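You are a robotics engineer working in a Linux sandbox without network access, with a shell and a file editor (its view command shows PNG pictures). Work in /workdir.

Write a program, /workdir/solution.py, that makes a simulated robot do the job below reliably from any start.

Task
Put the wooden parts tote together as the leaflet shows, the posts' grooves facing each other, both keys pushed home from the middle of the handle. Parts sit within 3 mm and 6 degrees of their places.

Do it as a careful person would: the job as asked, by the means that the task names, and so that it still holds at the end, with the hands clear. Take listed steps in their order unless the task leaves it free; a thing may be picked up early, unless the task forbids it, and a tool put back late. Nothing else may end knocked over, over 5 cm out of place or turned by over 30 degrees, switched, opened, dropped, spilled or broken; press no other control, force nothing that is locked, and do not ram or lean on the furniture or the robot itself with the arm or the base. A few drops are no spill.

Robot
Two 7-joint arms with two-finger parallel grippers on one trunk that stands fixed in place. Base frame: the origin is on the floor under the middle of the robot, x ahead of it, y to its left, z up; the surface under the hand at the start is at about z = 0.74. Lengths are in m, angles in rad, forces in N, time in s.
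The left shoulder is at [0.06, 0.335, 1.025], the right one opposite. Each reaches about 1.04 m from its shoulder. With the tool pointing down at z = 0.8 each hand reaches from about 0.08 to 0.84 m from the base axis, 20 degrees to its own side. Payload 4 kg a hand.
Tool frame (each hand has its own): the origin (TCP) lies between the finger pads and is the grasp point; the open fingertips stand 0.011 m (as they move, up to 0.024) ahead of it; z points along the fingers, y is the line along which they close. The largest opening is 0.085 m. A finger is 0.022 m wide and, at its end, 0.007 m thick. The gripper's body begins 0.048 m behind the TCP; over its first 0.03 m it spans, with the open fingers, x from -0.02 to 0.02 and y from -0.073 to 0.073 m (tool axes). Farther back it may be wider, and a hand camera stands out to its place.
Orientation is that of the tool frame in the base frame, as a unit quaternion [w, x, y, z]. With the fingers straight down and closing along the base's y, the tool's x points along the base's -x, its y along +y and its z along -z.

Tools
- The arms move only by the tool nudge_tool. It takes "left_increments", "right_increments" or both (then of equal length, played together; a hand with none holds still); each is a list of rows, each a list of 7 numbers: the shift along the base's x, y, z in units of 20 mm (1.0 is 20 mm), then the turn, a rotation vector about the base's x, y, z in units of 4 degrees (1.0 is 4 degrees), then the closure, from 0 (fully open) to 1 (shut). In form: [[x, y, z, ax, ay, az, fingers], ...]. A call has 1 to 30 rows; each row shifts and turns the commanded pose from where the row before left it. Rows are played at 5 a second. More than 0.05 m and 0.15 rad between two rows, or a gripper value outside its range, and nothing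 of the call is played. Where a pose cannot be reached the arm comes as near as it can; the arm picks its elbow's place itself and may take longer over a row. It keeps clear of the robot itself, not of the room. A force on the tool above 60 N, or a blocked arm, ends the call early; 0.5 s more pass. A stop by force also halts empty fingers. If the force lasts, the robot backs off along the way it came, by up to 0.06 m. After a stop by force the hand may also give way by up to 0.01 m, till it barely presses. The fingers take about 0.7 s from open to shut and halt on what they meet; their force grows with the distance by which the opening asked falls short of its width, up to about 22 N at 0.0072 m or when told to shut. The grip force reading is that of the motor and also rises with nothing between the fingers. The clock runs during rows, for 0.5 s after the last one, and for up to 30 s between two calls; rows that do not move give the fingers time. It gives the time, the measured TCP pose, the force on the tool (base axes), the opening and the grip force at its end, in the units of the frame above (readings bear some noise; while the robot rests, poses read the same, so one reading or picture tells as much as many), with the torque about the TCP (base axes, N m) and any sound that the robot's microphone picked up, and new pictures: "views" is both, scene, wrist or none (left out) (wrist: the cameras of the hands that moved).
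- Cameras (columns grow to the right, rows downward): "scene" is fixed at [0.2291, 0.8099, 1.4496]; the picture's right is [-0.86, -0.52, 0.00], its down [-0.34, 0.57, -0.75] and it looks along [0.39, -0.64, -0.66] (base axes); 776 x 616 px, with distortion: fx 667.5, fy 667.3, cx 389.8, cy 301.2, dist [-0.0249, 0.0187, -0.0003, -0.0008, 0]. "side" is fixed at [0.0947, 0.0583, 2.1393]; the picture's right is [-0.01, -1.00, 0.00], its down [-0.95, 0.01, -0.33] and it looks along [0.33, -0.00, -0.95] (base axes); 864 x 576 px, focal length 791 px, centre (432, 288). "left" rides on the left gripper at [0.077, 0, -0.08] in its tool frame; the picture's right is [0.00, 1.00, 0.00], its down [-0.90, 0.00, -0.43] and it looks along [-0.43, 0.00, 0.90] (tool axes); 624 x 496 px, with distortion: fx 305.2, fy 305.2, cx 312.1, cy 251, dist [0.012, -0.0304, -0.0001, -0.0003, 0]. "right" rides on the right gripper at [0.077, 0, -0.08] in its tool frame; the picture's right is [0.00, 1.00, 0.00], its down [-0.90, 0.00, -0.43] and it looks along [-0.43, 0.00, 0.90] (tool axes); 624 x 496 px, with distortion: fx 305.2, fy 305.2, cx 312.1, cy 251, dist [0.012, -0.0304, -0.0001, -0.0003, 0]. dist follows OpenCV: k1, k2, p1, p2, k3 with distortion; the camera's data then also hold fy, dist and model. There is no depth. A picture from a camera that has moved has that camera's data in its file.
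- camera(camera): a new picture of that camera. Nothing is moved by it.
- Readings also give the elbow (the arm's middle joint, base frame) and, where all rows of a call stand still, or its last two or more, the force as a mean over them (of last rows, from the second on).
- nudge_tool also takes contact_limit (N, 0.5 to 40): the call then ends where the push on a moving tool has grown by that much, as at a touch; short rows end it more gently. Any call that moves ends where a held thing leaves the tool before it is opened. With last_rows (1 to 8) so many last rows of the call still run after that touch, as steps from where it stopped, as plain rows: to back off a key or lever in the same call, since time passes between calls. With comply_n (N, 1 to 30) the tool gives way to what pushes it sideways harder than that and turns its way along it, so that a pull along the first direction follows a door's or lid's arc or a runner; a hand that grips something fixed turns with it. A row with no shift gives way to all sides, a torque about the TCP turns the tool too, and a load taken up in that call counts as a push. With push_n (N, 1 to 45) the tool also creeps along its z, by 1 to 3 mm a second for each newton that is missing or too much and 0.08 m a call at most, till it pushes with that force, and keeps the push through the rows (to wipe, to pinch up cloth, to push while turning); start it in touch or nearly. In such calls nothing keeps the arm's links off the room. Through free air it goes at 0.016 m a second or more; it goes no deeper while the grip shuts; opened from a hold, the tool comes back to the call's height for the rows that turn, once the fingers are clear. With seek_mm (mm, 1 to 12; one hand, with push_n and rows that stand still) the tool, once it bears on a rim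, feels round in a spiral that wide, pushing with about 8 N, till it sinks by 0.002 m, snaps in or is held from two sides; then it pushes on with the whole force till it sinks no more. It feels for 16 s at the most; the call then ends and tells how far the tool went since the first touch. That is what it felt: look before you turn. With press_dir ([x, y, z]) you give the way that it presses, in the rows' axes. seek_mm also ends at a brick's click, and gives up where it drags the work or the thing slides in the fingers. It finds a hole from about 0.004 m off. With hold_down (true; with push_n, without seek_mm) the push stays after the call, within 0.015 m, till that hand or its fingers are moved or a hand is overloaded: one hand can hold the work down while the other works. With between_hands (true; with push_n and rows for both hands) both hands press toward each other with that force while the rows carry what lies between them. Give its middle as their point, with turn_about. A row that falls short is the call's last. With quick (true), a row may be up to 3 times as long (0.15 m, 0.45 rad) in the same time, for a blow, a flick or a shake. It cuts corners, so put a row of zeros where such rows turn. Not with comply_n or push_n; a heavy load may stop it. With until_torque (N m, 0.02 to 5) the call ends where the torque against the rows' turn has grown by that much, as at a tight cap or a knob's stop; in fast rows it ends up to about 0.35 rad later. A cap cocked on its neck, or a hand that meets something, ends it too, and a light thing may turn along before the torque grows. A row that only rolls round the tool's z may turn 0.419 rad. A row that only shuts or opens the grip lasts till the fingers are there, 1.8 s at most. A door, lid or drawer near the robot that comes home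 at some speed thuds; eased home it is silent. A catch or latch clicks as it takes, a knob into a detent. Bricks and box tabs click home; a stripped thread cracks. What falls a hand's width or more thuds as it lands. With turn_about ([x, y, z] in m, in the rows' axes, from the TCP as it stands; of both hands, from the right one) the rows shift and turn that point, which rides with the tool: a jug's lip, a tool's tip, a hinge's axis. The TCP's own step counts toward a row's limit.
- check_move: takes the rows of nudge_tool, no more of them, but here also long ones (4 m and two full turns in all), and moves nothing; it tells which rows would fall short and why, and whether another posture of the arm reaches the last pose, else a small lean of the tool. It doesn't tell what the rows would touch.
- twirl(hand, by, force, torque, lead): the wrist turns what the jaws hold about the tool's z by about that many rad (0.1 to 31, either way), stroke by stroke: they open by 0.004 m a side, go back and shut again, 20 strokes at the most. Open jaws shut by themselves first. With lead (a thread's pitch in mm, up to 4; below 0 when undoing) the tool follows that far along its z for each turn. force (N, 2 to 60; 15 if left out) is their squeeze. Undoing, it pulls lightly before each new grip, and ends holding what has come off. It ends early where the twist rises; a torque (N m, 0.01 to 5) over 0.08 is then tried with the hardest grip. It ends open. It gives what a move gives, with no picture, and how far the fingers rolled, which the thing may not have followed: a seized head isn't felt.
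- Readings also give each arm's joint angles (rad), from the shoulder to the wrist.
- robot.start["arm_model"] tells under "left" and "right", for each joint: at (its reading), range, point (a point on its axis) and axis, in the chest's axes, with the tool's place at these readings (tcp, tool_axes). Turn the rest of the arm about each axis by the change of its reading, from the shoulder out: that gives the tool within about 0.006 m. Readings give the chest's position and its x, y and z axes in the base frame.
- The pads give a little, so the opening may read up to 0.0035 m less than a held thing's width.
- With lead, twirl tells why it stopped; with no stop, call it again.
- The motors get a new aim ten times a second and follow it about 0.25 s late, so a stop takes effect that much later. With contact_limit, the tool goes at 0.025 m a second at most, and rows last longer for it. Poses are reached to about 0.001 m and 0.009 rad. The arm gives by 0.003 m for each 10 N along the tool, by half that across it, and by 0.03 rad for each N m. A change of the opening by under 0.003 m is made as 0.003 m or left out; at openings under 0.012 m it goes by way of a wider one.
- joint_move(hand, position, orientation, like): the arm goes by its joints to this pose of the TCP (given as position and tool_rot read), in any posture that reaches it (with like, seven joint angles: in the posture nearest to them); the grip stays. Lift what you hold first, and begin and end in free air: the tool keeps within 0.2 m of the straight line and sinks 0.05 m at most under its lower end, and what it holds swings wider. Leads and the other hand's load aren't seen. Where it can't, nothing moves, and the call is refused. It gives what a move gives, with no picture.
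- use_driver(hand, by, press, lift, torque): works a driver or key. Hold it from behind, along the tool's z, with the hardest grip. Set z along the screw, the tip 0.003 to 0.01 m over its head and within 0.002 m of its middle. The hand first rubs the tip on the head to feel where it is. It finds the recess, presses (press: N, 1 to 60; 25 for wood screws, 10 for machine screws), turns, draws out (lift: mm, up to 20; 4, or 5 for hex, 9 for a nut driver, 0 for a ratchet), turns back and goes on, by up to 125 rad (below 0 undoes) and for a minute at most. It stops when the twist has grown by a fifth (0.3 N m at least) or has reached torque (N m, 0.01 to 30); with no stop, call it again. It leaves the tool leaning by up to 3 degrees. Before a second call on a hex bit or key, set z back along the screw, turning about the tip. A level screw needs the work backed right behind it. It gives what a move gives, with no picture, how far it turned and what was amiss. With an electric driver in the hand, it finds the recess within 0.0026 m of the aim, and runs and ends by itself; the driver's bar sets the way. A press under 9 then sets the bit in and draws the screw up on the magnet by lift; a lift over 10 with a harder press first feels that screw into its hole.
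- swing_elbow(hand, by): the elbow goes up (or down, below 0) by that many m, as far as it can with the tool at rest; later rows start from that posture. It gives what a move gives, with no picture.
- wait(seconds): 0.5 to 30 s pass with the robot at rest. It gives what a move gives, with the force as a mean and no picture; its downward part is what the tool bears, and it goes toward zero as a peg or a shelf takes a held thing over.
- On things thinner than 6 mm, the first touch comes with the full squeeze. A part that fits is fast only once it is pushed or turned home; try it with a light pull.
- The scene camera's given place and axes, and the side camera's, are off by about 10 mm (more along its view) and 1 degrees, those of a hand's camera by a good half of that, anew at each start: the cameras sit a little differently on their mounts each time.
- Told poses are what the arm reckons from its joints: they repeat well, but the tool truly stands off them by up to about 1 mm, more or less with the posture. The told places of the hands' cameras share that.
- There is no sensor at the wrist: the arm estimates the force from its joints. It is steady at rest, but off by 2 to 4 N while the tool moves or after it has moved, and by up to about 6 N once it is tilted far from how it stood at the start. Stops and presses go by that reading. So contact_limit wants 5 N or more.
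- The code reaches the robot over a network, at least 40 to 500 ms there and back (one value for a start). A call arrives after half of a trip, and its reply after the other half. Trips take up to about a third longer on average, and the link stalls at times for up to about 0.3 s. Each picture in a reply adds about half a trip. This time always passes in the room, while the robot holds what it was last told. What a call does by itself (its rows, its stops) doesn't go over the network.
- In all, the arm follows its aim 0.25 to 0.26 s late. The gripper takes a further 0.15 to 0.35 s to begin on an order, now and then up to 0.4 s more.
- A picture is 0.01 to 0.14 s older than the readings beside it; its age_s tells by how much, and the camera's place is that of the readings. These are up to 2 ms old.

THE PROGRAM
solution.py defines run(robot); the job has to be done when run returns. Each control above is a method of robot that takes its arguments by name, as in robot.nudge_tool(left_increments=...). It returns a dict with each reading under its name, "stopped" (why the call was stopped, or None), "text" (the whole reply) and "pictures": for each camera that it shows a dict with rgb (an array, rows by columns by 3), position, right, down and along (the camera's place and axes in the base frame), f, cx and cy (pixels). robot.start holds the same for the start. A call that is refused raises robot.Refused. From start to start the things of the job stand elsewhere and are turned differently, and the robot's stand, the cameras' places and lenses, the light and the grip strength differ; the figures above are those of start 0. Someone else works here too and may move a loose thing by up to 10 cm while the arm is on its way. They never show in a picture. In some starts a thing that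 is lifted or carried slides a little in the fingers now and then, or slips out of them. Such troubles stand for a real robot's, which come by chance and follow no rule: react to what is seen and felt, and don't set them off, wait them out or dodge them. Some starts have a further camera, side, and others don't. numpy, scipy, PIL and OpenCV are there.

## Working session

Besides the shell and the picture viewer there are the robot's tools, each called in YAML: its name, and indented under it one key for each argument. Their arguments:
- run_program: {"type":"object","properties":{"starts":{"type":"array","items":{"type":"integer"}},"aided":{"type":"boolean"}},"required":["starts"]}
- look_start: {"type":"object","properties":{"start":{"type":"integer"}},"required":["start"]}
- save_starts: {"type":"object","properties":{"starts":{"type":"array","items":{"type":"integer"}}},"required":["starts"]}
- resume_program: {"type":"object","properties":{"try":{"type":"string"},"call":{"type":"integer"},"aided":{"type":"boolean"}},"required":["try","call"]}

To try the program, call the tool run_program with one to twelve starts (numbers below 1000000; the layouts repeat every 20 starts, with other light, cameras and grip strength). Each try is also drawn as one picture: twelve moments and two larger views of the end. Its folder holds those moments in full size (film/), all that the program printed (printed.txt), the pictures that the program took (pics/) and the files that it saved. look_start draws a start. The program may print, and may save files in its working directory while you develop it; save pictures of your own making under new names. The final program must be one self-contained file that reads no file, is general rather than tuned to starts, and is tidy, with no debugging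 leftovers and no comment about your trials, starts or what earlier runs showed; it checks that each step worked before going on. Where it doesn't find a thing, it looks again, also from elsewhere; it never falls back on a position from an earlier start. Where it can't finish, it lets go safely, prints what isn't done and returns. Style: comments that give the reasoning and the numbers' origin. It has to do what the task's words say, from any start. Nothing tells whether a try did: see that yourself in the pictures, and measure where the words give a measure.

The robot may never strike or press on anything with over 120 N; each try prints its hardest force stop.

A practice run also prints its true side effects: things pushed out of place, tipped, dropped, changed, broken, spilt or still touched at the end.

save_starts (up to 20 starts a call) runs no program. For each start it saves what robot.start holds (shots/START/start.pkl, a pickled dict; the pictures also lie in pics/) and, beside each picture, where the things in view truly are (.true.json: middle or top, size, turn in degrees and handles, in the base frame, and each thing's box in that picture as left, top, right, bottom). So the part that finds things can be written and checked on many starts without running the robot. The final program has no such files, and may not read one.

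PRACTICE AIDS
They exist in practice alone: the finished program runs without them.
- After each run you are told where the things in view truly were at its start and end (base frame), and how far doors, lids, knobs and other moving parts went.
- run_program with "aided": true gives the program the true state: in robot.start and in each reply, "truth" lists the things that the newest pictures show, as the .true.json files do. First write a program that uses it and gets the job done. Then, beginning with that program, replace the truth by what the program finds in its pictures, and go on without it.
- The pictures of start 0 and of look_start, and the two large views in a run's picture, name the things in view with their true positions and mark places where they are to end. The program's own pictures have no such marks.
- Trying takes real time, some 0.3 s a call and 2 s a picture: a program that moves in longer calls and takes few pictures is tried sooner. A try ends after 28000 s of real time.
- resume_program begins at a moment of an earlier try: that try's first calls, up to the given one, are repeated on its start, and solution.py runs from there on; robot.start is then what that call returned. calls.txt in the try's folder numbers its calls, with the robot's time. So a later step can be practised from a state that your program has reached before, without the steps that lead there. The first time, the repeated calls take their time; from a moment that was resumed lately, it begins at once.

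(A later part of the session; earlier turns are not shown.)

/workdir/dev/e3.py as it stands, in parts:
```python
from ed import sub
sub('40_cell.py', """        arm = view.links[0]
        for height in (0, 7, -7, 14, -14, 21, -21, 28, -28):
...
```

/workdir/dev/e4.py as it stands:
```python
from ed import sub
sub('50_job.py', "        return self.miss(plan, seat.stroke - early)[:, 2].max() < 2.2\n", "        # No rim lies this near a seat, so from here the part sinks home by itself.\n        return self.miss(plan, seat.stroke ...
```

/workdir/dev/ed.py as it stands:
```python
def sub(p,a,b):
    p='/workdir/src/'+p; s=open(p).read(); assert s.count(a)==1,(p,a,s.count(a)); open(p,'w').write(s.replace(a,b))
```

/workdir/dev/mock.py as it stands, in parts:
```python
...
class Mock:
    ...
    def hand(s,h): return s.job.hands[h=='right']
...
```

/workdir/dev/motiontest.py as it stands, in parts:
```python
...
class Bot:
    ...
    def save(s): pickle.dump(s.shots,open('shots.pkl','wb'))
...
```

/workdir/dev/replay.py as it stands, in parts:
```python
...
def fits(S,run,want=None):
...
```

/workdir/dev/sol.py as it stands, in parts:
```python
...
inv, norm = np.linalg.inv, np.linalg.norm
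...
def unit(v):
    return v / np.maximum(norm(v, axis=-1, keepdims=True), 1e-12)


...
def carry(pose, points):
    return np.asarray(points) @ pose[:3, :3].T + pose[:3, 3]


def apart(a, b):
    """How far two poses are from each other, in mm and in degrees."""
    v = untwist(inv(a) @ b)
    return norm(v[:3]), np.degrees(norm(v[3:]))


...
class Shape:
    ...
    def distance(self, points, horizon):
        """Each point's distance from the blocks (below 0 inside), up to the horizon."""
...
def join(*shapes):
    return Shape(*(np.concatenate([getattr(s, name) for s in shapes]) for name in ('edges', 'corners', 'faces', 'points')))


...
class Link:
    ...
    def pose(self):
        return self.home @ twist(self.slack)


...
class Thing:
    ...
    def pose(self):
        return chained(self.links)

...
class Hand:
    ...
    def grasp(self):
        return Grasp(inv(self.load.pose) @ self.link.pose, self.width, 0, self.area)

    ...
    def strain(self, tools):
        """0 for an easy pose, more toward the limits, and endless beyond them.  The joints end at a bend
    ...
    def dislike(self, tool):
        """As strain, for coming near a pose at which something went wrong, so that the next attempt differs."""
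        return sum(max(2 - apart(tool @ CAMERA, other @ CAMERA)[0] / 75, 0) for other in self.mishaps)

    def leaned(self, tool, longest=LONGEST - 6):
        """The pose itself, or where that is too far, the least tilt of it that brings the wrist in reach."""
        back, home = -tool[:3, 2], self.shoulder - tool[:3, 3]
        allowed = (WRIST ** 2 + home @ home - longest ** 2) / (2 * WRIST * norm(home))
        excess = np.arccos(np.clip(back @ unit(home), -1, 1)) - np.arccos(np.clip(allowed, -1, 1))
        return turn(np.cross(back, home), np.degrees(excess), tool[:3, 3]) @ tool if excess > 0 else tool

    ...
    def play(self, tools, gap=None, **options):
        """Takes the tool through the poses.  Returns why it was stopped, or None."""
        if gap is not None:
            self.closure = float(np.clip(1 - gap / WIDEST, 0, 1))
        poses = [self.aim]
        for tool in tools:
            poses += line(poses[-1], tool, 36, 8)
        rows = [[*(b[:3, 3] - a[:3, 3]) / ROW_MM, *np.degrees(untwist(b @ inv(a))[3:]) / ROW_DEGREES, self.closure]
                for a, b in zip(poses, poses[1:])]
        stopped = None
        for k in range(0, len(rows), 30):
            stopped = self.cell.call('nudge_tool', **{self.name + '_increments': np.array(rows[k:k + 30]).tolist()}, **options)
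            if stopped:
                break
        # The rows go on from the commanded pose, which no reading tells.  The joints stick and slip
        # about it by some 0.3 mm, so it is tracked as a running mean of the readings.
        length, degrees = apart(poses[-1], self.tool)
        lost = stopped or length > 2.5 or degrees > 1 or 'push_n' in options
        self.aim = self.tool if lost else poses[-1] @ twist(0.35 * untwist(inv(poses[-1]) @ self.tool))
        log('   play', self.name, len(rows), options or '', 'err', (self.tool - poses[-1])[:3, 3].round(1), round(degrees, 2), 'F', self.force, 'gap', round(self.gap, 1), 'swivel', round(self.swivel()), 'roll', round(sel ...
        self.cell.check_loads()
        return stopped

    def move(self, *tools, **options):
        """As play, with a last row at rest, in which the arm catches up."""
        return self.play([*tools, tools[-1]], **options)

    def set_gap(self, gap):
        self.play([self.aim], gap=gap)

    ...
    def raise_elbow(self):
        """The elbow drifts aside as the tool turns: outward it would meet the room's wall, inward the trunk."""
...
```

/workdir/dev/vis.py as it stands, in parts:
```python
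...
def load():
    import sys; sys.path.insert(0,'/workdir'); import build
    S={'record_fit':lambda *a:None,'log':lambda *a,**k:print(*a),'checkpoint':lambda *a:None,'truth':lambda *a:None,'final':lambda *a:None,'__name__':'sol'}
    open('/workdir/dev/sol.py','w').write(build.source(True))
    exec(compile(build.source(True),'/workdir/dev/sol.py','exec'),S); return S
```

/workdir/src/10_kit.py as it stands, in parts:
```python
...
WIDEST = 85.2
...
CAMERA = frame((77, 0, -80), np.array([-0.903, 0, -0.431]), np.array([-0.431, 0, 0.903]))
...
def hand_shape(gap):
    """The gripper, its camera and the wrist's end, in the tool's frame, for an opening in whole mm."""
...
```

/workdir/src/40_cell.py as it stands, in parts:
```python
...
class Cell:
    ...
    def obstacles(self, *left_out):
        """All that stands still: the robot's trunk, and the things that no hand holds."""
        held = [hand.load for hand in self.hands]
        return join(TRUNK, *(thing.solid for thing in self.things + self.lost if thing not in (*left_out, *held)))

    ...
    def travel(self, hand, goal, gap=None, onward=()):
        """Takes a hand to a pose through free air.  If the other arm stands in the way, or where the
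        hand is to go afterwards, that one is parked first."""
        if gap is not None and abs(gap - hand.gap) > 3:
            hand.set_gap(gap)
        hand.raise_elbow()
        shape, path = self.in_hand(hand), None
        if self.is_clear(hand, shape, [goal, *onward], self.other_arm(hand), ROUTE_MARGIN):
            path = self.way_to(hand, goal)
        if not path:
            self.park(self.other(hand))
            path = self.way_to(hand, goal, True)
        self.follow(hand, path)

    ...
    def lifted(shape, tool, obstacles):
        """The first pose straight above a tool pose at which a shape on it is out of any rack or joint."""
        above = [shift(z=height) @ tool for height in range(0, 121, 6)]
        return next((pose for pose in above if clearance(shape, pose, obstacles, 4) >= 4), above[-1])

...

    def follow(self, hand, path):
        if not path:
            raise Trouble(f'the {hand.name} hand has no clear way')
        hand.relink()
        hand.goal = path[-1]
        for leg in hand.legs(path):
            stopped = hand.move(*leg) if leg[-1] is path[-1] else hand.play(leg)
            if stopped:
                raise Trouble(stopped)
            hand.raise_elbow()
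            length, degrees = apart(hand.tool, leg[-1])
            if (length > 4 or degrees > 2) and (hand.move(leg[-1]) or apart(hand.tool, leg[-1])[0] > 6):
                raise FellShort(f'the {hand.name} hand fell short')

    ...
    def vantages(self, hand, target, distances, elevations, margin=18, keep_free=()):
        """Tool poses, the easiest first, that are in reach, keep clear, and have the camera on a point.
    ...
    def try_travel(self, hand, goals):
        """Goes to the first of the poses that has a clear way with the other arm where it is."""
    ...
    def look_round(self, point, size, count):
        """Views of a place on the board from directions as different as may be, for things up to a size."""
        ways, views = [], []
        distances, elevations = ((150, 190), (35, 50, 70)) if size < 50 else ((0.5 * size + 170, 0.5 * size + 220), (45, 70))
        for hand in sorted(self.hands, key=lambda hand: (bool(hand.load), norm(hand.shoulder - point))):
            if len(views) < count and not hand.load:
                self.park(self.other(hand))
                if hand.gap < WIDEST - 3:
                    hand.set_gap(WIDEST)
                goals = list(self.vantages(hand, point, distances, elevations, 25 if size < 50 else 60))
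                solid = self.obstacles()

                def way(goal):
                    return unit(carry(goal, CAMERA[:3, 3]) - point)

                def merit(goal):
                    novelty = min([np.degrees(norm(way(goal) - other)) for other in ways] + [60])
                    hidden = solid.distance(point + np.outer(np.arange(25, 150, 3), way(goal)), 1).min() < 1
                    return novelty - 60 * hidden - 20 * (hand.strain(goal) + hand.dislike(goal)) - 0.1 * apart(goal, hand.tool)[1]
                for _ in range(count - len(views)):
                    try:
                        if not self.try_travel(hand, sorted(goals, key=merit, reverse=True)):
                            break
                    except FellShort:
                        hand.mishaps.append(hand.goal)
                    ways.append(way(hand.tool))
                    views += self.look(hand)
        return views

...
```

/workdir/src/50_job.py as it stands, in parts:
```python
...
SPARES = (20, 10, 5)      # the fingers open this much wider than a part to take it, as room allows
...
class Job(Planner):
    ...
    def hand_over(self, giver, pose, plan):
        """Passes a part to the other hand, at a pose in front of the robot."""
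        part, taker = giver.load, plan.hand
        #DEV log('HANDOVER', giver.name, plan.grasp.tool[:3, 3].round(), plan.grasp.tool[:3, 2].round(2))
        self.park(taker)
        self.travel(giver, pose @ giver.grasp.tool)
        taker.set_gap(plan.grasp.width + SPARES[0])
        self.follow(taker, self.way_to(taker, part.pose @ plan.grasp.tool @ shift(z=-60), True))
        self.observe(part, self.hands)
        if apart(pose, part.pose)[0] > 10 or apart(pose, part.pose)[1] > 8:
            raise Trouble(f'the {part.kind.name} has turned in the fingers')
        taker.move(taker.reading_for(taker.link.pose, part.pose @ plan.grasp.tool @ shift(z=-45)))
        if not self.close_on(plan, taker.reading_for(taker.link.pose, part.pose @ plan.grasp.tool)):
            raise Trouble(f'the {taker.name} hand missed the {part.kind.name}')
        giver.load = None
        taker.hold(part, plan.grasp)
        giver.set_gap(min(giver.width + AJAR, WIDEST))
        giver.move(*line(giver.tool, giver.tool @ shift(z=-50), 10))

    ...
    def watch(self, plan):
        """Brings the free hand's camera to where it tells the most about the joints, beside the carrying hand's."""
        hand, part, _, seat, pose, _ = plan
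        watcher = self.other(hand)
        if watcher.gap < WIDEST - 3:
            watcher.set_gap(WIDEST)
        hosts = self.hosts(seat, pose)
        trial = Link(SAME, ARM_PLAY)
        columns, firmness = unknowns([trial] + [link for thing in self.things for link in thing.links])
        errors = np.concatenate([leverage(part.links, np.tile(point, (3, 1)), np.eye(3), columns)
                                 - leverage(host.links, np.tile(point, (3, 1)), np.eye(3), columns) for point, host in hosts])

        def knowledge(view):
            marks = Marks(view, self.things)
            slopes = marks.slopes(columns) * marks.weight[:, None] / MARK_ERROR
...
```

```bash
cd /workdir; for r in runs/018_start*; do echo "== $r"; grep -E "DRAG|drag move|TROUBLE|LAY|NOT FOUND|FOUND|Error|SOUND|END" $r/log.txt | cut -c1-200; done
```

```text
== runs/018_start26
 133  181.5 FOUND key [ -54.1 -411.3    7.6] up [-0.01  0.    1.  ] heading -46
 164  228.0 FOUND key [ -56.1 -294.5    7.6] up [-0.01 -0.01  1.  ] heading -131
 164  228.0 DRAG key right [-48.   0.   0.] tool z [-0.  0. -1.] at [-1. -2. 16.]
 174  272.6    drag move None [-1.5 -0.4  6.8] off [-0.3  0.6  2.5]
 175  275.8    drag move None [ 0.6 -0.6  1.3] off [-0.4 -0.8 -2. ]
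 217  318.6 FOUND key [ -56.8 -423.4    0.6] up [-0.3  -0.44  0.84] heading -52
 217  318.6 DRAGGED key wanted [-48.  -1.   0.] got [ -3. -12.  -7.]
 217  318.6 DRAG key right [-36.  21.   0.] tool z [ 0. -0. -1.] at [-1. -2. 16.]
 224  359.3    drag move None [-0.3 -0.4  6.2] off [-0.3  0.1  2. ]
 225  362.3    drag move None [ 0.8 -1.2  1.7] off [ 0.6 -0.6 -0.1]
 259  405.7 FOUND key [ -68.3 -288.2    6.5] up [-0.98 -0.19 -0.03] heading -116
 259  405.7 DRAGGED key wanted [-36.  20.  -1.] got [-12.   6.  -1.]
 270  429.8 LAY right [ -40. -355.    1.] up [-0.  0.  1.]
 313  483.9 FOUND post [ -39.8 -355.3   52.9] up [-0. -0.  1.] heading -180
 313  483.9 DRAG post right [-54.   0.   0.] tool z [ 0.  0. -1.] at [  2.  -2. 107.]
 318  522.2    drag move None [ 0.  -0.2  7.1] off [0.2 0.1 2.2]
 319  525.8    drag move None [ 1.6 -0.5  2.3] off [-0.3  0.6 -0.8]
 354  559.0 FOUND post [ -98.1 -355.2   18.5] up [-0.   -0.99  0.15] heading -179
 354  559.0 DRAGGED post wanted [-54.  -0.  -2.] got [-58.   0. -34.]
 370  590.3 LAY right [ -47. -305.   13.] up [ 0.   -0.21  0.98]
 405  633.9 FOUND end panel [ -64.  -232.2   35.5] up [ 0.79  0.61 -0.  ] heading 3
 413  652.6 END real 701 cpu 184
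== runs/018_start28
 114  187.9 FOUND key [ -29.  -315.     7.5] up [0.01 0.   1.  ] heading 0
 169  255.1 FOUND key [-171.7 -420.4    2.5] up [0.01 0.51 0.86] heading 139
 169  255.1 DRAG key right [-60.   0.   0.] tool z [-0.34 -0.   -0.94] at [ 1. -2. 17.]
 177  297.4    drag move None [-0.5 -0.9  4.7] off [-0.1 -1.   2. ]
 178  301.4    drag move None [5.4 0.  5.1] off [ 2.4 -0.6  3.9]
 218  353.9 FOUND key [ -81.5 -314.5    7.4] up [ 0.01 -0.    1.  ] heading 0
 218  353.9 NOT FOUND AGAIN
 218  353.9 DRAG key right [ -0. -48.   0.] tool z [-0.24  0.24 -0.94] at [ 1. 24.  8.]
 229  396.1    drag move None [3.7 0.4 2.4] off [ 0.  -0.2 -0.3]
 230  399.4    drag move None [ 2.5  1.5 -0.3] off [ 0.1 -0.4 -0.1]
 264  445.3 FOUND post [-137.4 -291.3   53.8] up [0.38 0.15 0.91] heading 3
 264  445.3 DRAGGED post wanted [ 48. 110.   5.] got [ 34. 129.  51.]
 277  478.1 LAY left [ 60. 520.  -9.] up [-0. -0.  1.]
 327  538.7 FOUND key [-173.6 -422.     1.7] up [0.01 0.45 0.89] heading 136
 327  538.7 DRAG key right [ -0. -48.   0.] tool z [-0.24  0.24 -0.94] at [1. 9. 9.]
 333  575.8    drag move None [ 0.5 -1.8  6.6] off [-0.  -0.8  2.2]
 334  579.2    drag move None [2.8 3.2 4.7] off [0.7 1.9 1.8]
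 370  625.6 FOUND handle [ 60.5 518.6  -7.5] up [ 0.01 -0.    1.  ] heading 0
 370  625.6 DRAGGED handle wanted [227. 942.  -2.] got [234. 941.  -9.]
 377  647.4 LAY right [ -40. -380.    1.] up [-0. -0.  1.]
 422  703.6 FOUND key [-176.7 -459.5   -6.3] up [-0.   -0.01  1.  ] heading 135
 422  703.6 DRAG key right [ -0. -48.   0.] tool z [ 0.   -0.64 -0.77] at [-1. -2. 19.]
 439  750.9    drag move None [-1.1 -1.9  5.3] off [ 0.9 -0.2  1.7]
 440  754.4    drag move None [-1.5  2.7  5. ] off [1.1 0.8 1.6]
 474  797.2 FOUND post [ -40.5 -380.    53.3] up [-0.04 -0.01  1.  ] heading -179
 474  797.2 DRAGGED post wanted [130.  79.  16.] got [136.  79.  60.]
 484  815.9 END real 829 cpu 183
== runs/018_start31
 103  169.4 FOUND key [ -77.  -418.7   -6.1] up [-0.01  0.    1.  ] heading 3
 122  204.2 FOUND key [ -66.9 -300.9    7.3] up [ 0.02 -0.01  1.  ] heading 56
 122  204.2 DRAG key right [-48.   0.   0.] tool z [-0.    0.34 -0.94] at [-1. -2. 19.]
 129  235.9    drag move None [-2.3 -0.3  7.8] off [ 0.3 -0.5  2.5]
 130  239.4    drag move None [ 4.2 -0.2  9.6] off [ 3.7 -0.5  2. ]
 168  287.7 FOUND key [-123.8 -417.7   -6.2] up [-0.01 -0.01  1.  ] heading 3
 168  287.7 DRAGGED key wanted [-44.   0.  -1.] got [-47.   1.  -0.]
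 168  287.7 DRAG key right [-24. -42.   0.] tool z [-0.34 -0.   -0.94] at [ 1. -2. 19.]
 176  331.1    drag move None [-0.9  0.1  4. ] off [ 0.5 -0.7  3.1]
 177  334.6    drag move None [-0.2  0.  -0.6] off [ 0.4 -0.1 -2.4]
 200  364.3 FOUND key [ -82.2 -319.7   17.8] up [ 0.11  0.99 -0.11] heading 92
 200  364.3 DRAGGED key wanted [-24. -42.  -0.] got [-15. -19.  11.]
 211  392.8 LAY left [110. 520. -13.] up [ 0. -0.  1.]
 250  451.8 FOUND side panel [108.7 521.3  24.6] up [0.01 0.   1.  ] heading 180
 250  451.8 DRAG side panel left [-48.   0.   0.] tool z [ 0. -0. -1.] at [-2.  1. 79.]
 256  493.0    drag move None [-3.2  0.9  6.8] off [0.2 0.4 2.2]
 257  496.5    drag move None [4.3 1.6 4.7] off [ 2.2 -0.5  2.5]
 277  521.2 FOUND side panel [ 61.2 520.6  24.9] up [-0.01 -0.    1.  ] heading 0
 277  521.2 DRAGGED side panel wanted [-46.  -1.  -3.] got [-48.  -1.   0.]
 284  541.6 LAY left [-138.  495.   12.] up [-0.   -0.21  0.98]
 329  609.3 FOUND top rail [-137.1  490.5   -8.6] up [-0.02  0.01  1.  ] heading 174
 329  609.3 DRAG top rail left [-48.   0.   0.] tool z [-0.34 -0.   -0.94] at [ 2.  1. 13.]
 336  653.2    drag move None [0.1 0.4 4.9] off [ 0.5 -0.4  1.9]
 337  656.5    drag move None [3.4 0.4 6.8] off [2.7 0.1 2. ]
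 390  737.7 FOUND top rail [-183.4  490.    -8.6] up [ 0.02 -0.01  1.  ] heading -5
 390  737.7 DRAGGED top rail wanted [-45.  -1.  -1.] got [-46.  -0.  -0.]
 396  751.8 END real 795 cpu 194
== runs/018_start59
 131  212.9 FOUND key [-119.9 -416.8   -0.5] up [0.95 0.3  0.01] heading 27
 415  708.8 DRAG key right [-24. -42.   0.] tool z [-0.34 -0.   -0.94] at [11. 12.  7.]
 423  734.9    drag move None [ 0.6 -1.   4.2] off [ 0.5 -0.7  1.8]
 424  738.6    drag move None [-0.4  0.7 -3.1] off [0.9 0.4 0. ]
 476  809.4 FOUND key [-116.6 -417.9   -6.3] up [ 1.    0.01 -0.02] heading 25
 476  809.4 DRAGGED key wanted [-24. -41.  -2.] got [ 3. -1. -6.]
 487  838.1 LAY left [110. 520. -13.] up [0. 0. 1.]
 530  907.7 FOUND side panel [110.8 520.6  25.7] up [0. 0. 1.] heading 180
 530  907.7 DRAG side panel left [-48.   0.   0.] tool z [ 0. -0. -1.] at [-2.  1. 79.]
 538  952.9    drag move None [-1.7 -1.2  2.8] off [0.3 0.4 1.6]
 539  956.5    drag move None [ 1.9 -0.8  4.6] off [ 1.5 -0.8  1.6]
 564  994.3 FOUND side panel [ 63.2 558.8 -10.8] up [-1.    0.    0.01] heading 180
 564  994.3 DRAGGED side panel wanted [-47.  -1.  -1.] got [-48.  38. -36.]
 577 1026.7 LAY left [-138.  520.   15.] up [-0.   -0.21  0.98]
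 609 1078.4 FOUND handle [-136.3  521.1   -4. ] up [ 0.01 -0.02  1.  ] heading 178
 609 1078.4 DRAG handle left [-48.   0.   0.] tool z [-0.34 -0.   -0.94] at [ 1.  3. 16.]
 618 1125.8    drag move None [-0.6 -1.1  4.3] off [0.3 0.1 1.2]
 619 1129.2    drag move None [-0.8 -0.7  0. ] off [-0.3 -0.5 -0.5]
 669 1212.3 FOUND handle [-169.3  520.1   -7.5] up [-0.  0.  1.] heading 178
 669 1212.3 DRAGGED handle wanted [-48.  -1.   0.] got [-33.  -1.  -3.]
 677 1231.8 END real 1116 cpu 222
```

```bash
cd /workdir; grep -vE "   play|raised|TRUTH" runs/018_start59/log.txt | sed -n 20,110p | cut -c1-190; grep -E "^ *(17[0-9]|18[0-9]|19[0-9]|2[01][0-9]) " runs/018_start28/log.txt | grep -v TRUTH | cut -c1-200 | head -70
```

```text
  69  107.1   grooves [ 21.  44. -12.  -4.] 3
  69  107.1   grooves [  0.   4. -17.  -8.] 2
  83  151.3    borne out 208 263 across 83 111
  83  151.3 leaflet [170.7  34.2] -0.3 0.79
  83  151.3   patches key []
  83  151.3   patches key []
  83  151.3   patches key []
  83  151.3   patches key []
  83  151.3   patches key []
  83  151.3   patches key []
  83  151.3   patches key []
  90  163.8   patches key [(-124.0, -428.0, -14.0, 0.71), (-167.0, -314.0, 0.0, 0.45)]
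 131  212.9    borne out 166 192 across 70 79
 131  212.9     candidate [-119.9 -416.8   -0.5] up [0.95 0.3  0.01] heading 27 edges 166 0.86 outline 0.86 sunk 0.0
 131  212.9    borne out 99 191 across 54 79
 131  212.9     candidate [-119.8 -416.6   -1. ] up [-0.02  0.27 -0.96] heading 29 edges 99 0.51 outline 0.56 sunk 0.0
 131  212.9    borne out 167 192 across 70 79
 131  212.9     candidate [-119.9 -416.8   -0.5] up [0.95 0.3  0.  ] heading 27 edges 167 0.86 outline 0.86 sunk 0.0
 131  212.9    borne out 165 192 across 69 79
 131  212.9     candidate [-119.9 -416.8   -0.5] up [0.95 0.3  0.  ] heading 27 edges 165 0.85 outline 0.86 sunk 0.0
 131  212.9    borne out 167 192 across 71 79
 131  212.9     candidate [-119.9 -416.8   -0.5] up [0.95 0.3  0.01] heading 27 edges 167 0.86 outline 0.86 sunk 0.0
 131  212.9    borne out 82 182 across 33 71
 131  212.9     candidate [-118.4 -418.3   -2.7] up [ 0.09  0.17 -0.98] heading 19 edges 82 0.45 outline 0.8 sunk 0.0
 131  212.9    borne out 77 189 across 34 83
 131  212.9     candidate [-117.6 -419.4   -1. ] up [-0.98  0.17 -0.12] heading 14 edges 77 0.4 outline 0.69 sunk 0.0
 131  212.9    borne out 109 192 across 47 89
 131  212.9     candidate [-119.4 -418.2    0.8] up [-0.05  0.39  0.92] heading 21 edges 109 0.57 outline 0.8 sunk 0.0
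 131  212.9    borne out 102 183 across 32 83
 131  212.9     candidate [-119.4 -419.     1.5] up [-0.05  0.42  0.9 ] heading 18 edges 102 0.5 outline 0.82 sunk 0.0
 131  212.9    borne out 108 196 across 45 86
 131  212.9     candidate [-119.5 -417.7    0.4] up [-0.05  0.36  0.93] heading 22 edges 108 0.55 outline 0.8 sunk 0.0
 131  212.9 FOUND key [-119.9 -416.8   -0.5] up [0.95 0.3  0.01] heading 27
 131  212.9   patches key []
 131  212.9   patches key []
 131  212.9   patches key []
 131  212.9   patches key []
 131  212.9   patches key []
 131  212.9   patches key []
 131  212.9   patches key []
 135  227.2   patches key [(-169.0, -308.0, 0.0, 0.45), (-63.0, -94.0, 7.0, 0.21)]
 146  241.2    borne out 67 162 across 4 58
 146  241.2     candidate [-205.6 -277.1   18. ] up [-0.93  0.34 -0.09] heading 77 edges 67 0.14 outline 0.27 sunk 0.0
 146  241.2    borne out 32 140 across 9 74
 146  241.2     candidate [-193.2 -303.9   13.3] up [ 0.8   0.54 -0.26] heading -59 edges 32 0.19 outline -0.86 sunk 0.03
 146  241.2    borne out 59 164 across 3 62
 146  241.2     candidate [-209.  -294.    14.1] up [0.95 0.2  0.22] heading -84 edges 59 0.11 outline 0.26 sunk 0.0
 146  241.2    borne out 65 171 across 4 46
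 146  241.2     candidate [-192.2 -310.8   18.3] up [-0.01  0.12 -0.99] heading -91 edges 65 0.18 outline -0.81 sunk 0.0
 146  241.2    borne out 43 134 across 9 42
 146  241.2     candidate [-211.1 -296.8   15.9] up [ 0.43 -0.01 -0.9 ] heading 82 edges 43 0.32 outline 0.4 sunk 0.0
 146  241.2    borne out 56 170 across 0 49
 146  241.2     candidate [-206.3 -313.5   16.7] up [ 0.5   0.01 -0.86] heading -92 edges 56 0.07 outline 0.28 sunk 0.0
 146  241.2    borne out 35 147 across 9 83
 146  241.2     candidate [-208.4 -303.1   24.8] up [-0.06 -0.47  0.88] heading 110 edges 35 0.17 outline 0.19 sunk 0.0
 177  304.7   patches key []
 181  311.3   patches key []
 189  322.4   patches key [(-67.0, -94.0, 7.0, 0.46)]
 196  332.5   patches key []
 201  340.2   patches key []
 206  348.1   patches key []
 220  368.2   patches key [(-169.0, -313.0, 0.0, 0.78), (-167.0, -314.0, 0.0, 0.46), (-63.0, -94.0, 6.0, 0.48), (-50.0, -103.0, 4.0, 0.35)]
 232  385.5    borne out 63 162 across 0 58
 232  385.5     candidate [-206.  -289.3   17. ] up [-0.95  0.31 -0.08] heading 78 edges 63 0.07 outline 0.27 sunk 0.0
 232  385.5    borne out 43 172 across 17 67
 232  385.5     candidate [-200.5 -311.6    5.7] up [ 0.52  0.27 -0.81] heading 68 edges 43 0.25 outline -0.81 sunk 0.0
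 232  385.5    borne out 66 182 across 0 61
 232  385.5     candidate [-205.2 -310.2   21.6] up [-0.19  0.11 -0.98] heading -88 edges 66 0.06 outline 0.28 sunk 0.0
 232  385.5    borne out 27 138 across 6 81
 232  385.5     candidate [-206.6 -300.3   17.5] up [ 0.79  0.4  -0.46] heading -57 edges 27 0.14 outline 0.4 sunk 0.0
 232  385.5    borne out 71 175 across 4 71
 232  385.5     candidate [-206.3 -298.4   17.2] up [0.98 0.19 0.05] heading -84 edges 71 0.12 outline 0.26 sunk 0.0
 232  385.5    borne out 14 97 across 10 73
 232  385.5     candidate [-215.6 -237.1   11.2] up [ 0.29 -0.95 -0.1 ] heading -167 edges 14 0.15 outline 0.32 sunk 0.0
 232  385.5    borne out 69 190 across 1 65
 232  385.5     candidate [-196.9 -307.9   29.7] up [ 0.49 -0.19 -0.85] heading -103 edges 69 0.07 outline 0.17 sunk 0.0
 254  426.4    borne out 46 153 across 40 91
 254  426.4     candidate [ -63.1 -102.6   23. ] up [-0.02  0.99 -0.15] heading -85 edges 46 0.3 outline -0.16 sunk 0.02
 274  466.6   patches key []
 287  488.2   patches key [(71.0, 107.0, 5.0, 0.13)]
 335  571.6   patches key [(-66.0, -96.0, 4.0, 0.68), (52.0, -102.0, 4.0, 0.43), (-68.0, -95.0, 9.0, 0.48), (-71.0, -105.0, 4.0, 0.47), (64.0, -94.0, 4.0, 0.18), (-176.0, -314.0, 0.0, 0.24)]
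 361  613.4    borne out 50 123 across 46 87
 361  613.4     candidate [  57.6 -108.    23.4] up [0.02 0.99 0.12] heading 11 edges 50 0.41 outline -0.08 sunk 0.0
 361  613.4    borne out 43 133 across 41 93
 361  613.4     candidate [  56.6 -108.2   24.1] up [-0.01  1.   -0.04] heading -171 edges 43 0.32 outline -0.12 sunk 0.0
 382  654.9   patches key []
 399  681.3   patches key [(-173.0, -303.0, 0.0, 0.49)]
 415  708.8   patches key []
 415  708.8 DRAG key right [-24. -42.   0.] tool z [-0.34 -0.   -0.94] at [11. 12.  7.]
 422  730.6   pick look [-1.48 -1.56  0.54] [ 0.56 -0.9   0.27] arm [ 0.14 -0.01 -0.57]
 422  730.6    borne out 35 40 across 20 24
 170  286.4    play right 1  err [ 0.3 -0.2  0.3] 0.08 F [ 2.9 -0.2  0.8] gap 0.0 swivel 0 roll -9  
 171  287.8    play right 3  err [-0.2  0.   0.5] 0.0 F [ 0.2  0.3 -1.4] gap 0.0 swivel 0 roll -10  
 172  289.0    play right 3  err [0.1 0.2 0.1] 0.45 F [-0.6  0.  -0.1] gap 0.0 swivel 1 roll -13  
 173  290.5    play right 4  err [-0.2  0.3 -0.3] 0.26 F [-0.6  0.9 -1.9] gap 0.0 swivel 6 roll -27  
 174  292.5    play right 6  err [0.3 0.4 0.3] 0.18 F [-0.3  0.5  0.9] gap 0.0 swivel 9 roll -38  
 175  293.6    play right 2  err [-0.   0.6 -0.4] 0.18 F [0.  0.4 0.8] gap 0.0 swivel 10 roll -38  
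 176  293.6   pick look [ 0.28 -0.4  -0.54] [ 0.74 -0.62  0.59] arm [-0.12 -0.33  0.31]
 176  293.6    borne out 35 38 across 17 20
 177  297.4    play right 13 {'contact_limit': 16} err [-0.1 -1.   2. ] 0.1 F [-0.5 -0.9  4.7] gap 0.0 swivel 9 roll -38  
 177  297.4    drag move None [-0.5 -0.9  4.7] off [-0.1 -1.   2. ]
 178  301.4    play right 17 {'contact_limit': 16} err [ 2.4 -0.6  3.9] 0.66 F [5.4 0.  5.1] gap 0.0 swivel 9 roll -36  
 178  301.4    drag move None [5.4 0.  5.1] off [ 2.4 -0.6  3.9]
 179  302.7    play right 3  err [-3.4  0.3 -4.3] 0.58 F [ 1.3  0.3 -2.3] gap 0.0 swivel 9 roll -37  
 180  303.6    play left 1 {'contact_limit': 20} err [0.  0.1 0. ] 0.0 F [-1.  -0.2 -0.6] gap 85.2 swivel -6 roll 99  
 181  304.5    play right 1 {'contact_limit': 20} err [-0.  0. -0.] 0.0 F [ 1.3  0.3 -2.4] gap 0.0 swivel 9 roll -37  
 181  304.5   patches key []
 182  306.3    play right 1  err [ 0.2  0.2 -0.7] 0.28 F [ 1.4  1.3 -0.2] gap 85.2 swivel 9 roll -36  
 183  308.5    play right 7  err [-0.3 -0.1 -0.5] 0.28 F [ 1.7 -0.9 -2.4] gap 85.2 swivel 6 roll -25  
 184  309.9    play right 4  err [ 0.  -0.1 -0. ] 0.2 F [-0.1  0.4 -0.3] gap 85.2 swivel 5 roll -20  
 185  309.9   patches key [(-97.0, -316.0, 0.0, 0.52), (-185.0, -292.0, 0.0, 2.7), (-117.0, -268.0, 10.0, 0.16), (-115.0, -208.0, 10.0, 0.17), (-63.0, -94.0, 8.0, 0.24)]
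 186  312.8    play right 6  err [ 0.8 -0.3  0.9] 0.28 F [ 1.2  1.3 -0.5] gap 85.2 swivel 2 roll -2  
 187  314.3    play right 4  err [-1.   0.2 -0.7] 0.26 F [ 1.6 -1.2  0.7] gap 85.2 swivel 1 roll 3  
 189  316.4    play right 5  err [ 0.  -0.8  0.6] 0.32 F [ 0.4  0.6 -0.2] gap 85.2 swivel -3 roll 21  
 190  318.0    play right 5  err [ 0.1  0.1 -0. ] 0.24 F [ 0.5  0.3 -0.2] gap 85.2 swivel -9 roll 51  
 191  319.8    play right 5  err [ 0.1 -0.4 -0.1] 0.11 F [ 0.7  0.9 -0.1] gap 85.2 swivel -16 roll 81  
 192  321.3    play right 4  err [ 0.1  0.1 -0.4] 0.28 F [ 2.4 -1.  -2.1] gap 85.2 swivel -18 roll 107  
 193  322.4    raised elbow right 10 swivel -18 -15
 194  323.7    play right 3  err [ 0.2 -0.  -0.2] 0.16 F [ 1.6 -0.7 -1.2] gap 85.2 swivel -15 roll 127  
 195  325.0    play right 3  err [-0.2 -0.1 -0.8] 0.35 F [ 1.4 -0.4 -0.5] gap 85.2 swivel -14 roll 143  
 196  326.1    play right 2  err [-0.2 -0.   0.2] 0.47 F [ 1.3  0.3 -0.4] gap 85.2 swivel -14 roll 151  
 197  327.5    play right 4  err [-0.4 -0.3 -0.2] 0.24 F [2.3 0.9 0.2] gap 85.2 swivel -15 roll 146  
 199  329.3    play right 3  err [ 0.2 -0.4 -0.1] 0.29 F [ 3.  -0.3 -0.1] gap 85.2 swivel -15 roll 145  
 200  331.0    play right 5  err [-0.5 -1.1  0.1] 0.15 F [ 2.5 -1.8 -2.2] gap 85.2 swivel -18 roll 130  
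 201  332.0    raised elbow right 10 swivel -18 -15
 202  333.7    play right 5  err [ 0.  -0.4  0.8] 0.33 F [ 1.2 -0.5 -1.1] gap 85.2 swivel -17 roll 119  
 204  335.9    play right 5  err [0.4 0.9 0.2] 0.3 F [ 1.2 -0.2  0.3] gap 85.2 swivel -16 roll 102  
 205  337.5    play right 5  err [-0.   1.3 -0.1] 0.33 F [-0.4 -0.3 -0.9] gap 85.2 swivel -12 roll 78  
 206  339.3    play right 5  err [-0.2  0.  -0. ] 0.39 F [ 0.1  0.4 -0.5] gap 85.2 swivel -4 roll 52  
 207  340.8    play right 4  err [0.3 0.2 0.4] 0.26 F [ 0.5  0.2 -0.3] gap 85.2 swivel 5 roll 21  
 208  342.1    play right 3  err [ 0.6 -0.6 -0.2] 0.27 F [ 0.6  1.2 -0.6] gap 85.2 swivel 14 roll -6  
 209  343.3    play right 3  err [0.2 0.4 0.2] 0.34 F [1.6 1.2 0.6] gap 85.2 swivel 24 roll -31  
 210  344.8    raised elbow right 23 swivel 24 14
 211  346.1    play right 3  err [ 0.1  0.2 -0.3] 0.34 F [0.6 0.5 0.9] gap 85.2 swivel 20 roll -60  
 212  347.4    raised elbow right 16 swivel 20 13
 213  348.6    play right 3  err [0.1 0.7 0.3] 0.42 F [ 1.2 -0.1 -1.1] gap 85.2 swivel 17 roll -79  
 214  350.3    play right 5  err [-0.3  0.6  0.6] 0.06 F [ 0.7  1.  -0.3] gap 85.2 swivel 21 roll -105  
 215  351.3    raised elbow right 12 swivel 21 18
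 216  352.8    play right 4  err [-0.2 -0.9 -0.4] 0.23 F [ 1.6  1.2 -0.2] gap 85.2 swivel 18 roll -112  
 217  353.9    raised elbow right 10 swivel 18 16
 218  353.9    borne out 65 156 across 23 55
 218  353.9     candidate [ -82.3 -316.9    6.5] up [-0.99 -0.1   0.07] heading -9 edges 65 0.41 outline 0.77 sunk 0.0
 218  353.9    borne out 121 132 across 52 60
 218  353.9     candidate [ -81.5 -314.5    7.4] up [ 0.01 -0.    1.  ] heading 0 edges 121 0.91 outline 0.81 sunk 0.0
 218  353.9    borne out 64 169 across 15 57
 218  353.9     candidate [ -82.5 -317.7    5.8] up [-0.96 -0.17  0.22] heading -9 edges 64 0.38 outline 0.73 sunk 0.02
 218  353.9    borne out 102 140 across 41 53
 218  353.9     candidate [ -81.5 -314.5    7.1] up [ 0.   -0.02 -1.  ] heading -1 edges 102 0.72 outline 0.73 sunk 0.0
 218  353.9    borne out 81 150 across 24 60
 218  353.9     candidate [ -82.6 -312.3    5.3] up [ 0.99 -0.14  0.01] heading 8 edges 81 0.52 outline 0.78 sunk 0.02
 218  353.9    borne out 121 132 across 51 60
 218  353.9     candidate [ -81.4 -314.5    7.4] up [0.01 0.01 1.  ] heading 0 edges 121 0.91 outline 0.8 sunk 0.0
 218  353.9    borne out 52 150 across 35 88
 218  353.9     candidate [ -96.2 -313.4   20.1] up [-0.07  0.99 -0.1 ] heading 123 edges 52 0.35 outline 0.52 sunk 0.0
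 218  353.9    borne out 26 127 across 15 62
 218  353.9     candidate [ -96. -314.   17.] up [-0.13  0.99 -0.09] heading -174 edges 26 0.21 outline 0.52 sunk 0.07
 218  353.9 FOUND key [ -81.5 -314.5    7.4] up [ 0.01 -0.    1.  ] heading 0
 218  353.9    audit post 67 432
 218  353.9 NOT FOUND AGAIN
 218  353.9 DRAG key right [ -0. -48.   0.] tool z [-0.24  0.24 -0.94] at [ 1. 24.  8.]
 219  381.6    play right 1  err [ 0.1  0.6 -0.9] 0.43 F [ 2.3 -1.3 -0.7] gap 0.0 swivel 15 roll -113  
```

```bash
cd /workdir; ls runs/018_start59/pics | grep png | sed -n 10,26p | tr '\n' ' '; cat dev/p1.py; python3 - <<'EOF'
from PIL import Image
import glob
fs=[f for f in sorted(glob.glob('/workdir/runs/018_start59/pics/*.png')) if 135<=int(f.split('/')[-1].split('_')[0])<=146]
print(fs)
im=Image.new('RGB',(416*3,331*2))
for k,f in enumerate(fs[:6]): im.paste(Image.open(f).resize((416,331)),(416*(k%3),331*(k//3)))
im.save('/workdir/v/a.png')
EOF
```

```text
066_right.png 074_right.png 087_right.png 098_left.png 104_left.png 112_right.png 117_right.png 141_right.png 153_right.png 158_right.png 163_right.png 168_right.png 171_right.png 173_right.png 175_right.png 180_right.png 185_right.png """p1.py scale run:call ...: the plain views of the last fit at a call"""
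import vis,replay,numpy as np,sys,cv2
S=vis.load(); globals().update({k:v for k,v in S.items() if k[:2]!='__'})
sc=float(sys.argv[1]); ims=[]
for a in sys.argv[2:]:
    run,n=a.split(':'); n=int(n)
    o=max((o for k,o in replay.fits(S,run,lambda k:k==n)),key=lambda o:len(o[0]))
    for v in o[0][:4]: ims.append(cv2.resize(np.array(v.picture['rgb']),None,fx=sc,fy=sc,interpolation=cv2.INTER_AREA))
vis.sheet(ims,cols=4)
['/workdir/runs/018_start59/pics/141_right.png']
```

View /workdir/v/a.png

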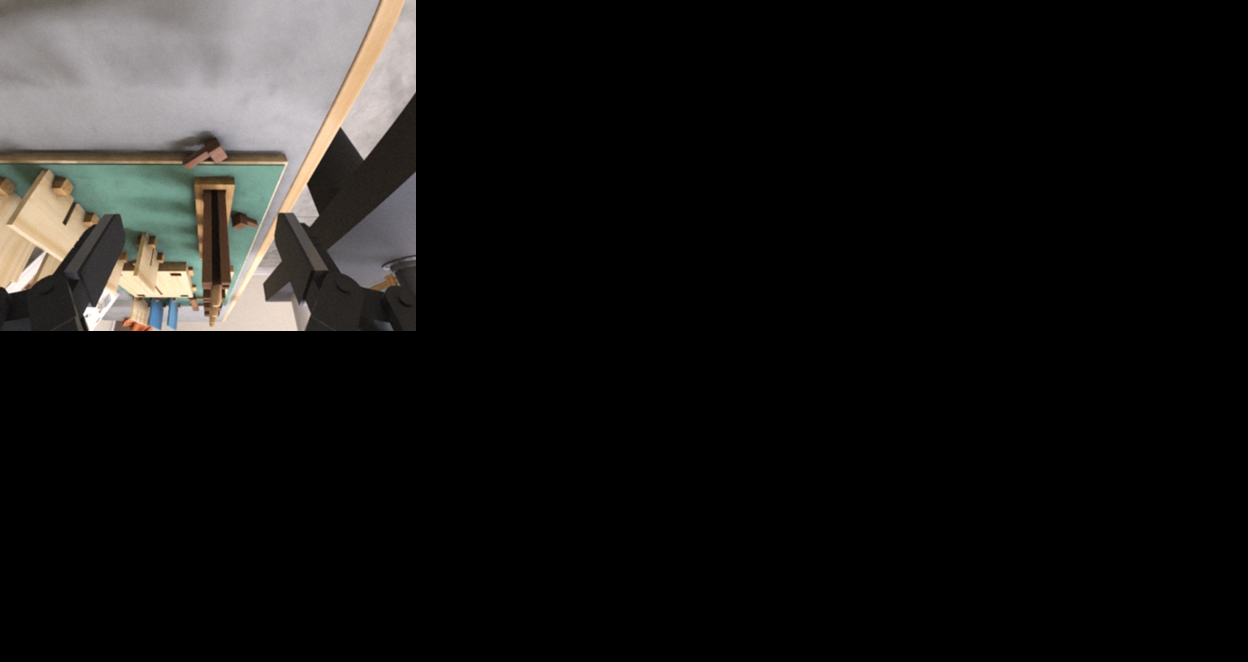

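```bash
cd /workdir/dev; python3 - <<'EOF'
import vis,replay,numpy as np
S=vis.load(); globals().update({k:v for k,v in S.items() if k[:2]!='__'})
for n in (146,232):
  for k,o in replay.fits(S,'018_start59',lambda k:k==n):
    if o[3]=='locate':
        print(n,len(o[0]),o[2][1].round(),[ (v.picture['serial'], v.pose[:3,3].round()) for v in o[0]])
EOF
grep -E "^ *(13[5-9]|14[0-6]) " ../runs/018_start59/log.txt | grep -v "candidate\|borne\|TRUTH" | cut -c1-160; python3 p1.py 0.6 018_start59:146 018_start59:232
```

```text
146 4 [ 328. -227.  754.] [('140_right', array([ 410., -238.,  933.])), ('142_right', array([ 410., -238.,  933.])), ('144_right', array([ 410., -237.,  933.])), ('146_right', array([ 410., -237.,  933.]))]
232 4 [ 329. -227.  754.] [('226_right', array([ 410., -243.,  933.])), ('228_right', array([ 410., -243.,  933.])), ('230_right', array([ 411., -243.,  932.])), ('232_right', array([ 411., -243.,  932.]))]
 135  227.2   patches key [(-169.0, -308.0, 0.0, 0.45), (-63.0, -94.0, 7.0, 0.21)]
 136  230.0    play right 3  err [-0.3  0.4 -0.2] 0.38 F [-0.1  1.4 -2.1] gap 85.2 swivel -7 roll 45  
 137  231.5    play right 3  err [-0.4  0.4 -0.3] 0.29 F [ 1.4  0.1 -0.1] gap 85.2 swivel -4 roll 31  
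 138  233.0    play right 3  err [-0.7 -0.3 -0.4] 0.16 F [ 1.3  0.1 -0.6] gap 85.2 swivel -2 roll 18  
 139  234.5    play right 3  err [ 0.1 -0.5 -0.1] 0.17 F [ 1.  -0.5 -1.5] gap 85.2 swivel -2 roll 14  
 141  236.8    play right 4  err [ 0.2 -0.5 -0.1] 0.17 F [ 1.1 -0.4 -1.4] gap 85.2 swivel -2 roll 14  
 143  239.0    play right 4  err [-0.4  0.4 -0.3] 0.17 F [ 0.4 -0.6 -1.6] gap 85.2 swivel -2 roll 14  
 145  241.2    play right 4  err [-0.4  0.3 -0.4] 0.17 F [ 0.4 -0.7 -1.4] gap 85.2 swivel -2 roll 14  
```

View /workdir/v/a.png

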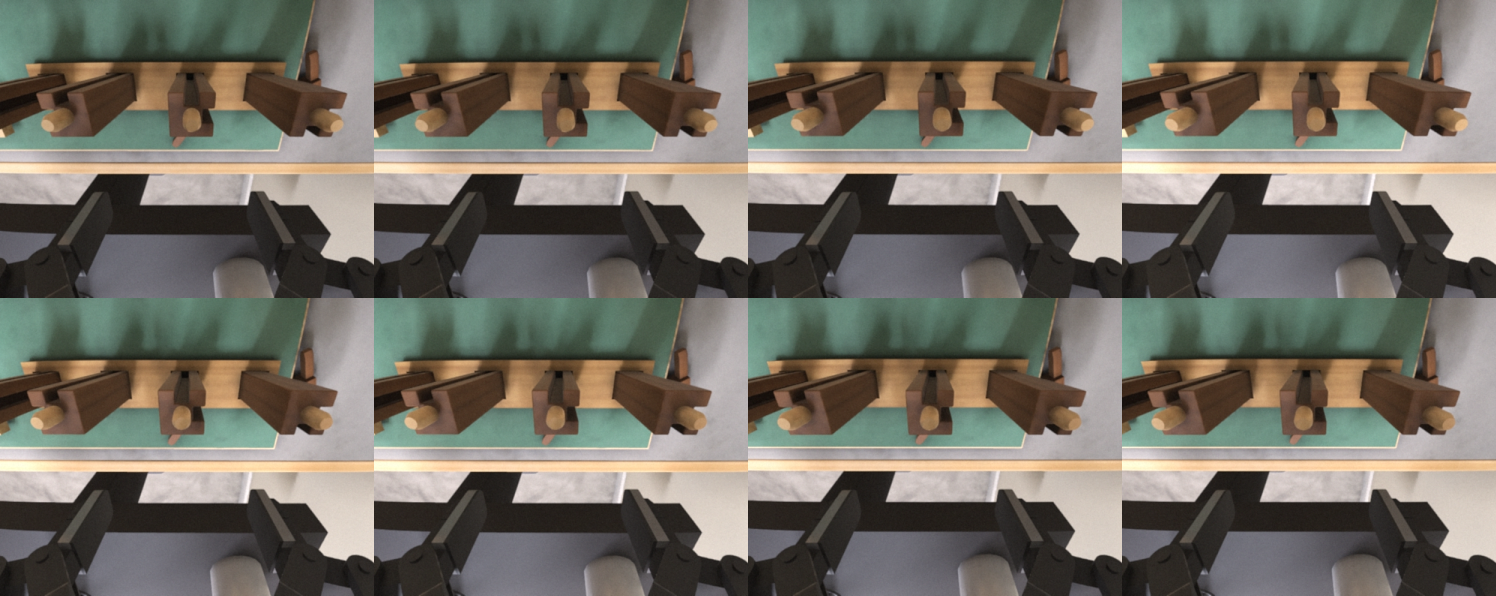

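```bash
cd /workdir/dev; python3 - <<'EOF'
from ed import sub
sub('40_cell.py', """        if gap is not None and abs(gap - hand.gap) > 3:
            hand.set_gap(gap)
        hand.raise_elbow()
        shape, path""", """        if gap is not None:
            self.spread(hand, gap)
        hand.raise_elbow()
        shape, path""")
sub('40_cell.py', """    def follow(self, hand, path):
""", """    def spread(self, hand, gap=WIDEST):
        \"\"\"Sets an empty hand's opening, high enough for the fingers to meet nothing on their way.\"\"\"
        if abs(gap - hand.gap) > 3:
            swept = join(*(hand_shape(round(between)) for between in np.linspace(hand.gap, gap, 6)))
            tool = self.lifted(swept, hand.tool, self.obstacles())
            if apart(tool, hand.tool)[0]:
                hand.move(hand.leaned(tool), contact_limit=20)
            hand.set_gap(gap)

    def follow(self, hand, path):
""")
sub('40_cell.py', """                if hand.gap < WIDEST - 3:
                    hand.set_gap(WIDEST)
                goals = list(self.vantages(hand, point, distances, elevations, 25 if size < 50 else 60))
                solid = self.obstacles()

                def way(goal):
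                    return unit(carry(goal, CAMERA[:3, 3]) - point)

                def merit(goal):
                    novelty = min([np.degrees(norm(way(goal) - other)) for other in ways] + [60])
                    hidden = solid.distance(point + np.outer(np.arange(25, 150, 3), way(goal)), 1).min() < 1
                    return novelty - 60 * hidden - 20 * (hand.strain(goal) + hand.dislike(goal)) - 0.1 * apart(goal, hand.tool)[1]
                for _ in range(count - len(views)):
                    try:
                        if not self.try_travel(hand, sorted(goals, key=merit, reverse=True)):
                            break
""", """                self.spread(hand)
                goals = list(self.vantages(hand, point, distances, elevations, margin))
                if len(goals) < 2 * count:
                    goals += self.vantages(hand, point, np.add(distances, 90), (*elevations, 85), margin)
                solid = self.obstacles()

                def way(goal):
                    return unit(carry(goal, CAMERA[:3, 3]) - point)

                def novelty(goal):
                    return min([np.degrees(norm(way(goal) - other)) for other in ways] + [60])

                def merit(goal):
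                    hidden = solid.distance(point + np.outer(np.arange(25, 150, 3), way(goal)), 1).min() < 1
                    return novelty(goal) - 60 * hidden - 20 * (hand.strain(goal) + hand.dislike(goal)) - 0.1 * apart(goal, hand.tool)[1]
                for _ in range(count - len(views)):
                    try:
                        if not self.try_travel(hand, sorted((goal for goal in goals if novelty(goal) > 8), key=merit, reverse=True)):
                            break
""")
sub('40_cell.py', """        distances, elevations = ((150, 190), (35, 50, 70)) if size < 50 else ((0.5 * size + 170, 0.5 * size + 220), (45, 70))
""", """        distances, elevations, margin = ((150, 190), (35, 50, 70), 25) if size < 50 else ((size / 2 + 170, size / 2 + 220), (45, 70), 60)
""")
sub('50_job.py', """        if watcher.gap < WIDEST - 3:
            watcher.set_gap(WIDEST)
""", """        self.spread(watcher)
""")
sub('50_job.py', """        taker.set_gap(plan.grasp.width + SPARES[0])
""", """        self.spread(taker, plan.grasp.width + SPARES[0])
""")
EOF
grep -n "def hand_shape" -B12 -A32 ../src/10_kit.py; grep -n "set_gap" ../src/*.py | cut -c1-140
```

```text
129-WIDEST = 85.2
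130-PAD_LENGTH, PAD_WIDTH = 37.5, 22
131-# The camera's nominal place in the tool's frame; its z looks ahead, x is the picture's right.
132-CAMERA = frame((77, 0, -80), np.array([-0.903, 0, -0.431]), np.array([-0.431, 0, 0.903]))
133-
134-
135-def fingertip(gap):
136-    """How far the tips stand ahead of the TCP: they swing on 57 mm links, from 11 to 24 mm."""
137-    return np.sqrt(57.15 ** 2 - (gap / 2 - 5) ** 2) - 32.9
138-
139-
140-@functools.cache
141:def hand_shape(gap):
142-    """The gripper, its camera and the wrist's end, in the tool's frame, for an opening in whole mm."""
143-    g, tip = gap / 2, fingertip(gap)
144-    knuckle = np.array([58, -66]) + np.array([8, -22]) * gap / WIDEST
145-    pad = [(g, tip), (g + 7.5, tip), (g + 9, tip - 22), (g + 14, tip - PAD_LENGTH), (g, tip - PAD_LENGTH)]
146-    follower = [(g + 1, tip - PAD_LENGTH), (g + 14, tip - 34), (g + 31, tip - 44), (g + 31, tip - 54), (g + 1, tip - 51)]
147-    inner = [(g + 1, tip - 44), (g + 14, tip - 50), (21, -96), (6, -90)]
148-    outer = [(g + 22, tip - 52), (g + 32, tip - 46), knuckle + (6, 3), knuckle + (4, -8), (30, -104), (30, -88), knuckle - (9, 0)]
149-    finger = join(sheet([pad], PAD_WIDTH), sheet([follower], 28), sheet([inner], 39), sheet([[tuple(p) for p in outer]], 16))
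150-    return join(finger, finger.at(turn(Z, 180)), box(0, 0, 40, 44, -84, -52), prism([circle(0, 0, 80)], -142, -82),
151-                box(65, 0, 62, 30, -122, -82), box(-42, 0, 24, 26, -120, -82),
152-                prism([circle(0, 0, 94)], -230, -142), box(55, 0, 70, 94, -185, -140)).with_edges()
../src/30_arm.py:193:    def set_gap(self, gap):
../src/40_cell.py:153:            hand.set_gap(gap)
../src/50_job.py:362:            hand.set_gap(0)
../src/50_job.py:365:            hand.set_gap(gap)
../src/50_job.py:432:        giver.set_gap(min(giver.width + AJAR, WIDEST))
../src/50_job.py:446:        hand.set_gap(min(hand.width + AJAR, WIDEST))
../src/50_job.py:589:        hand.set_gap(hand.width + AJAR)
../src/50_job.py:671:            hand.set_gap(take.grasp.width + AJAR)
../src/50_job.py:726:            hand.set_gap(gap - 9.5)
../src/50_job.py:732:        hand.set_gap(max(gap, shut) + AJAR)
```

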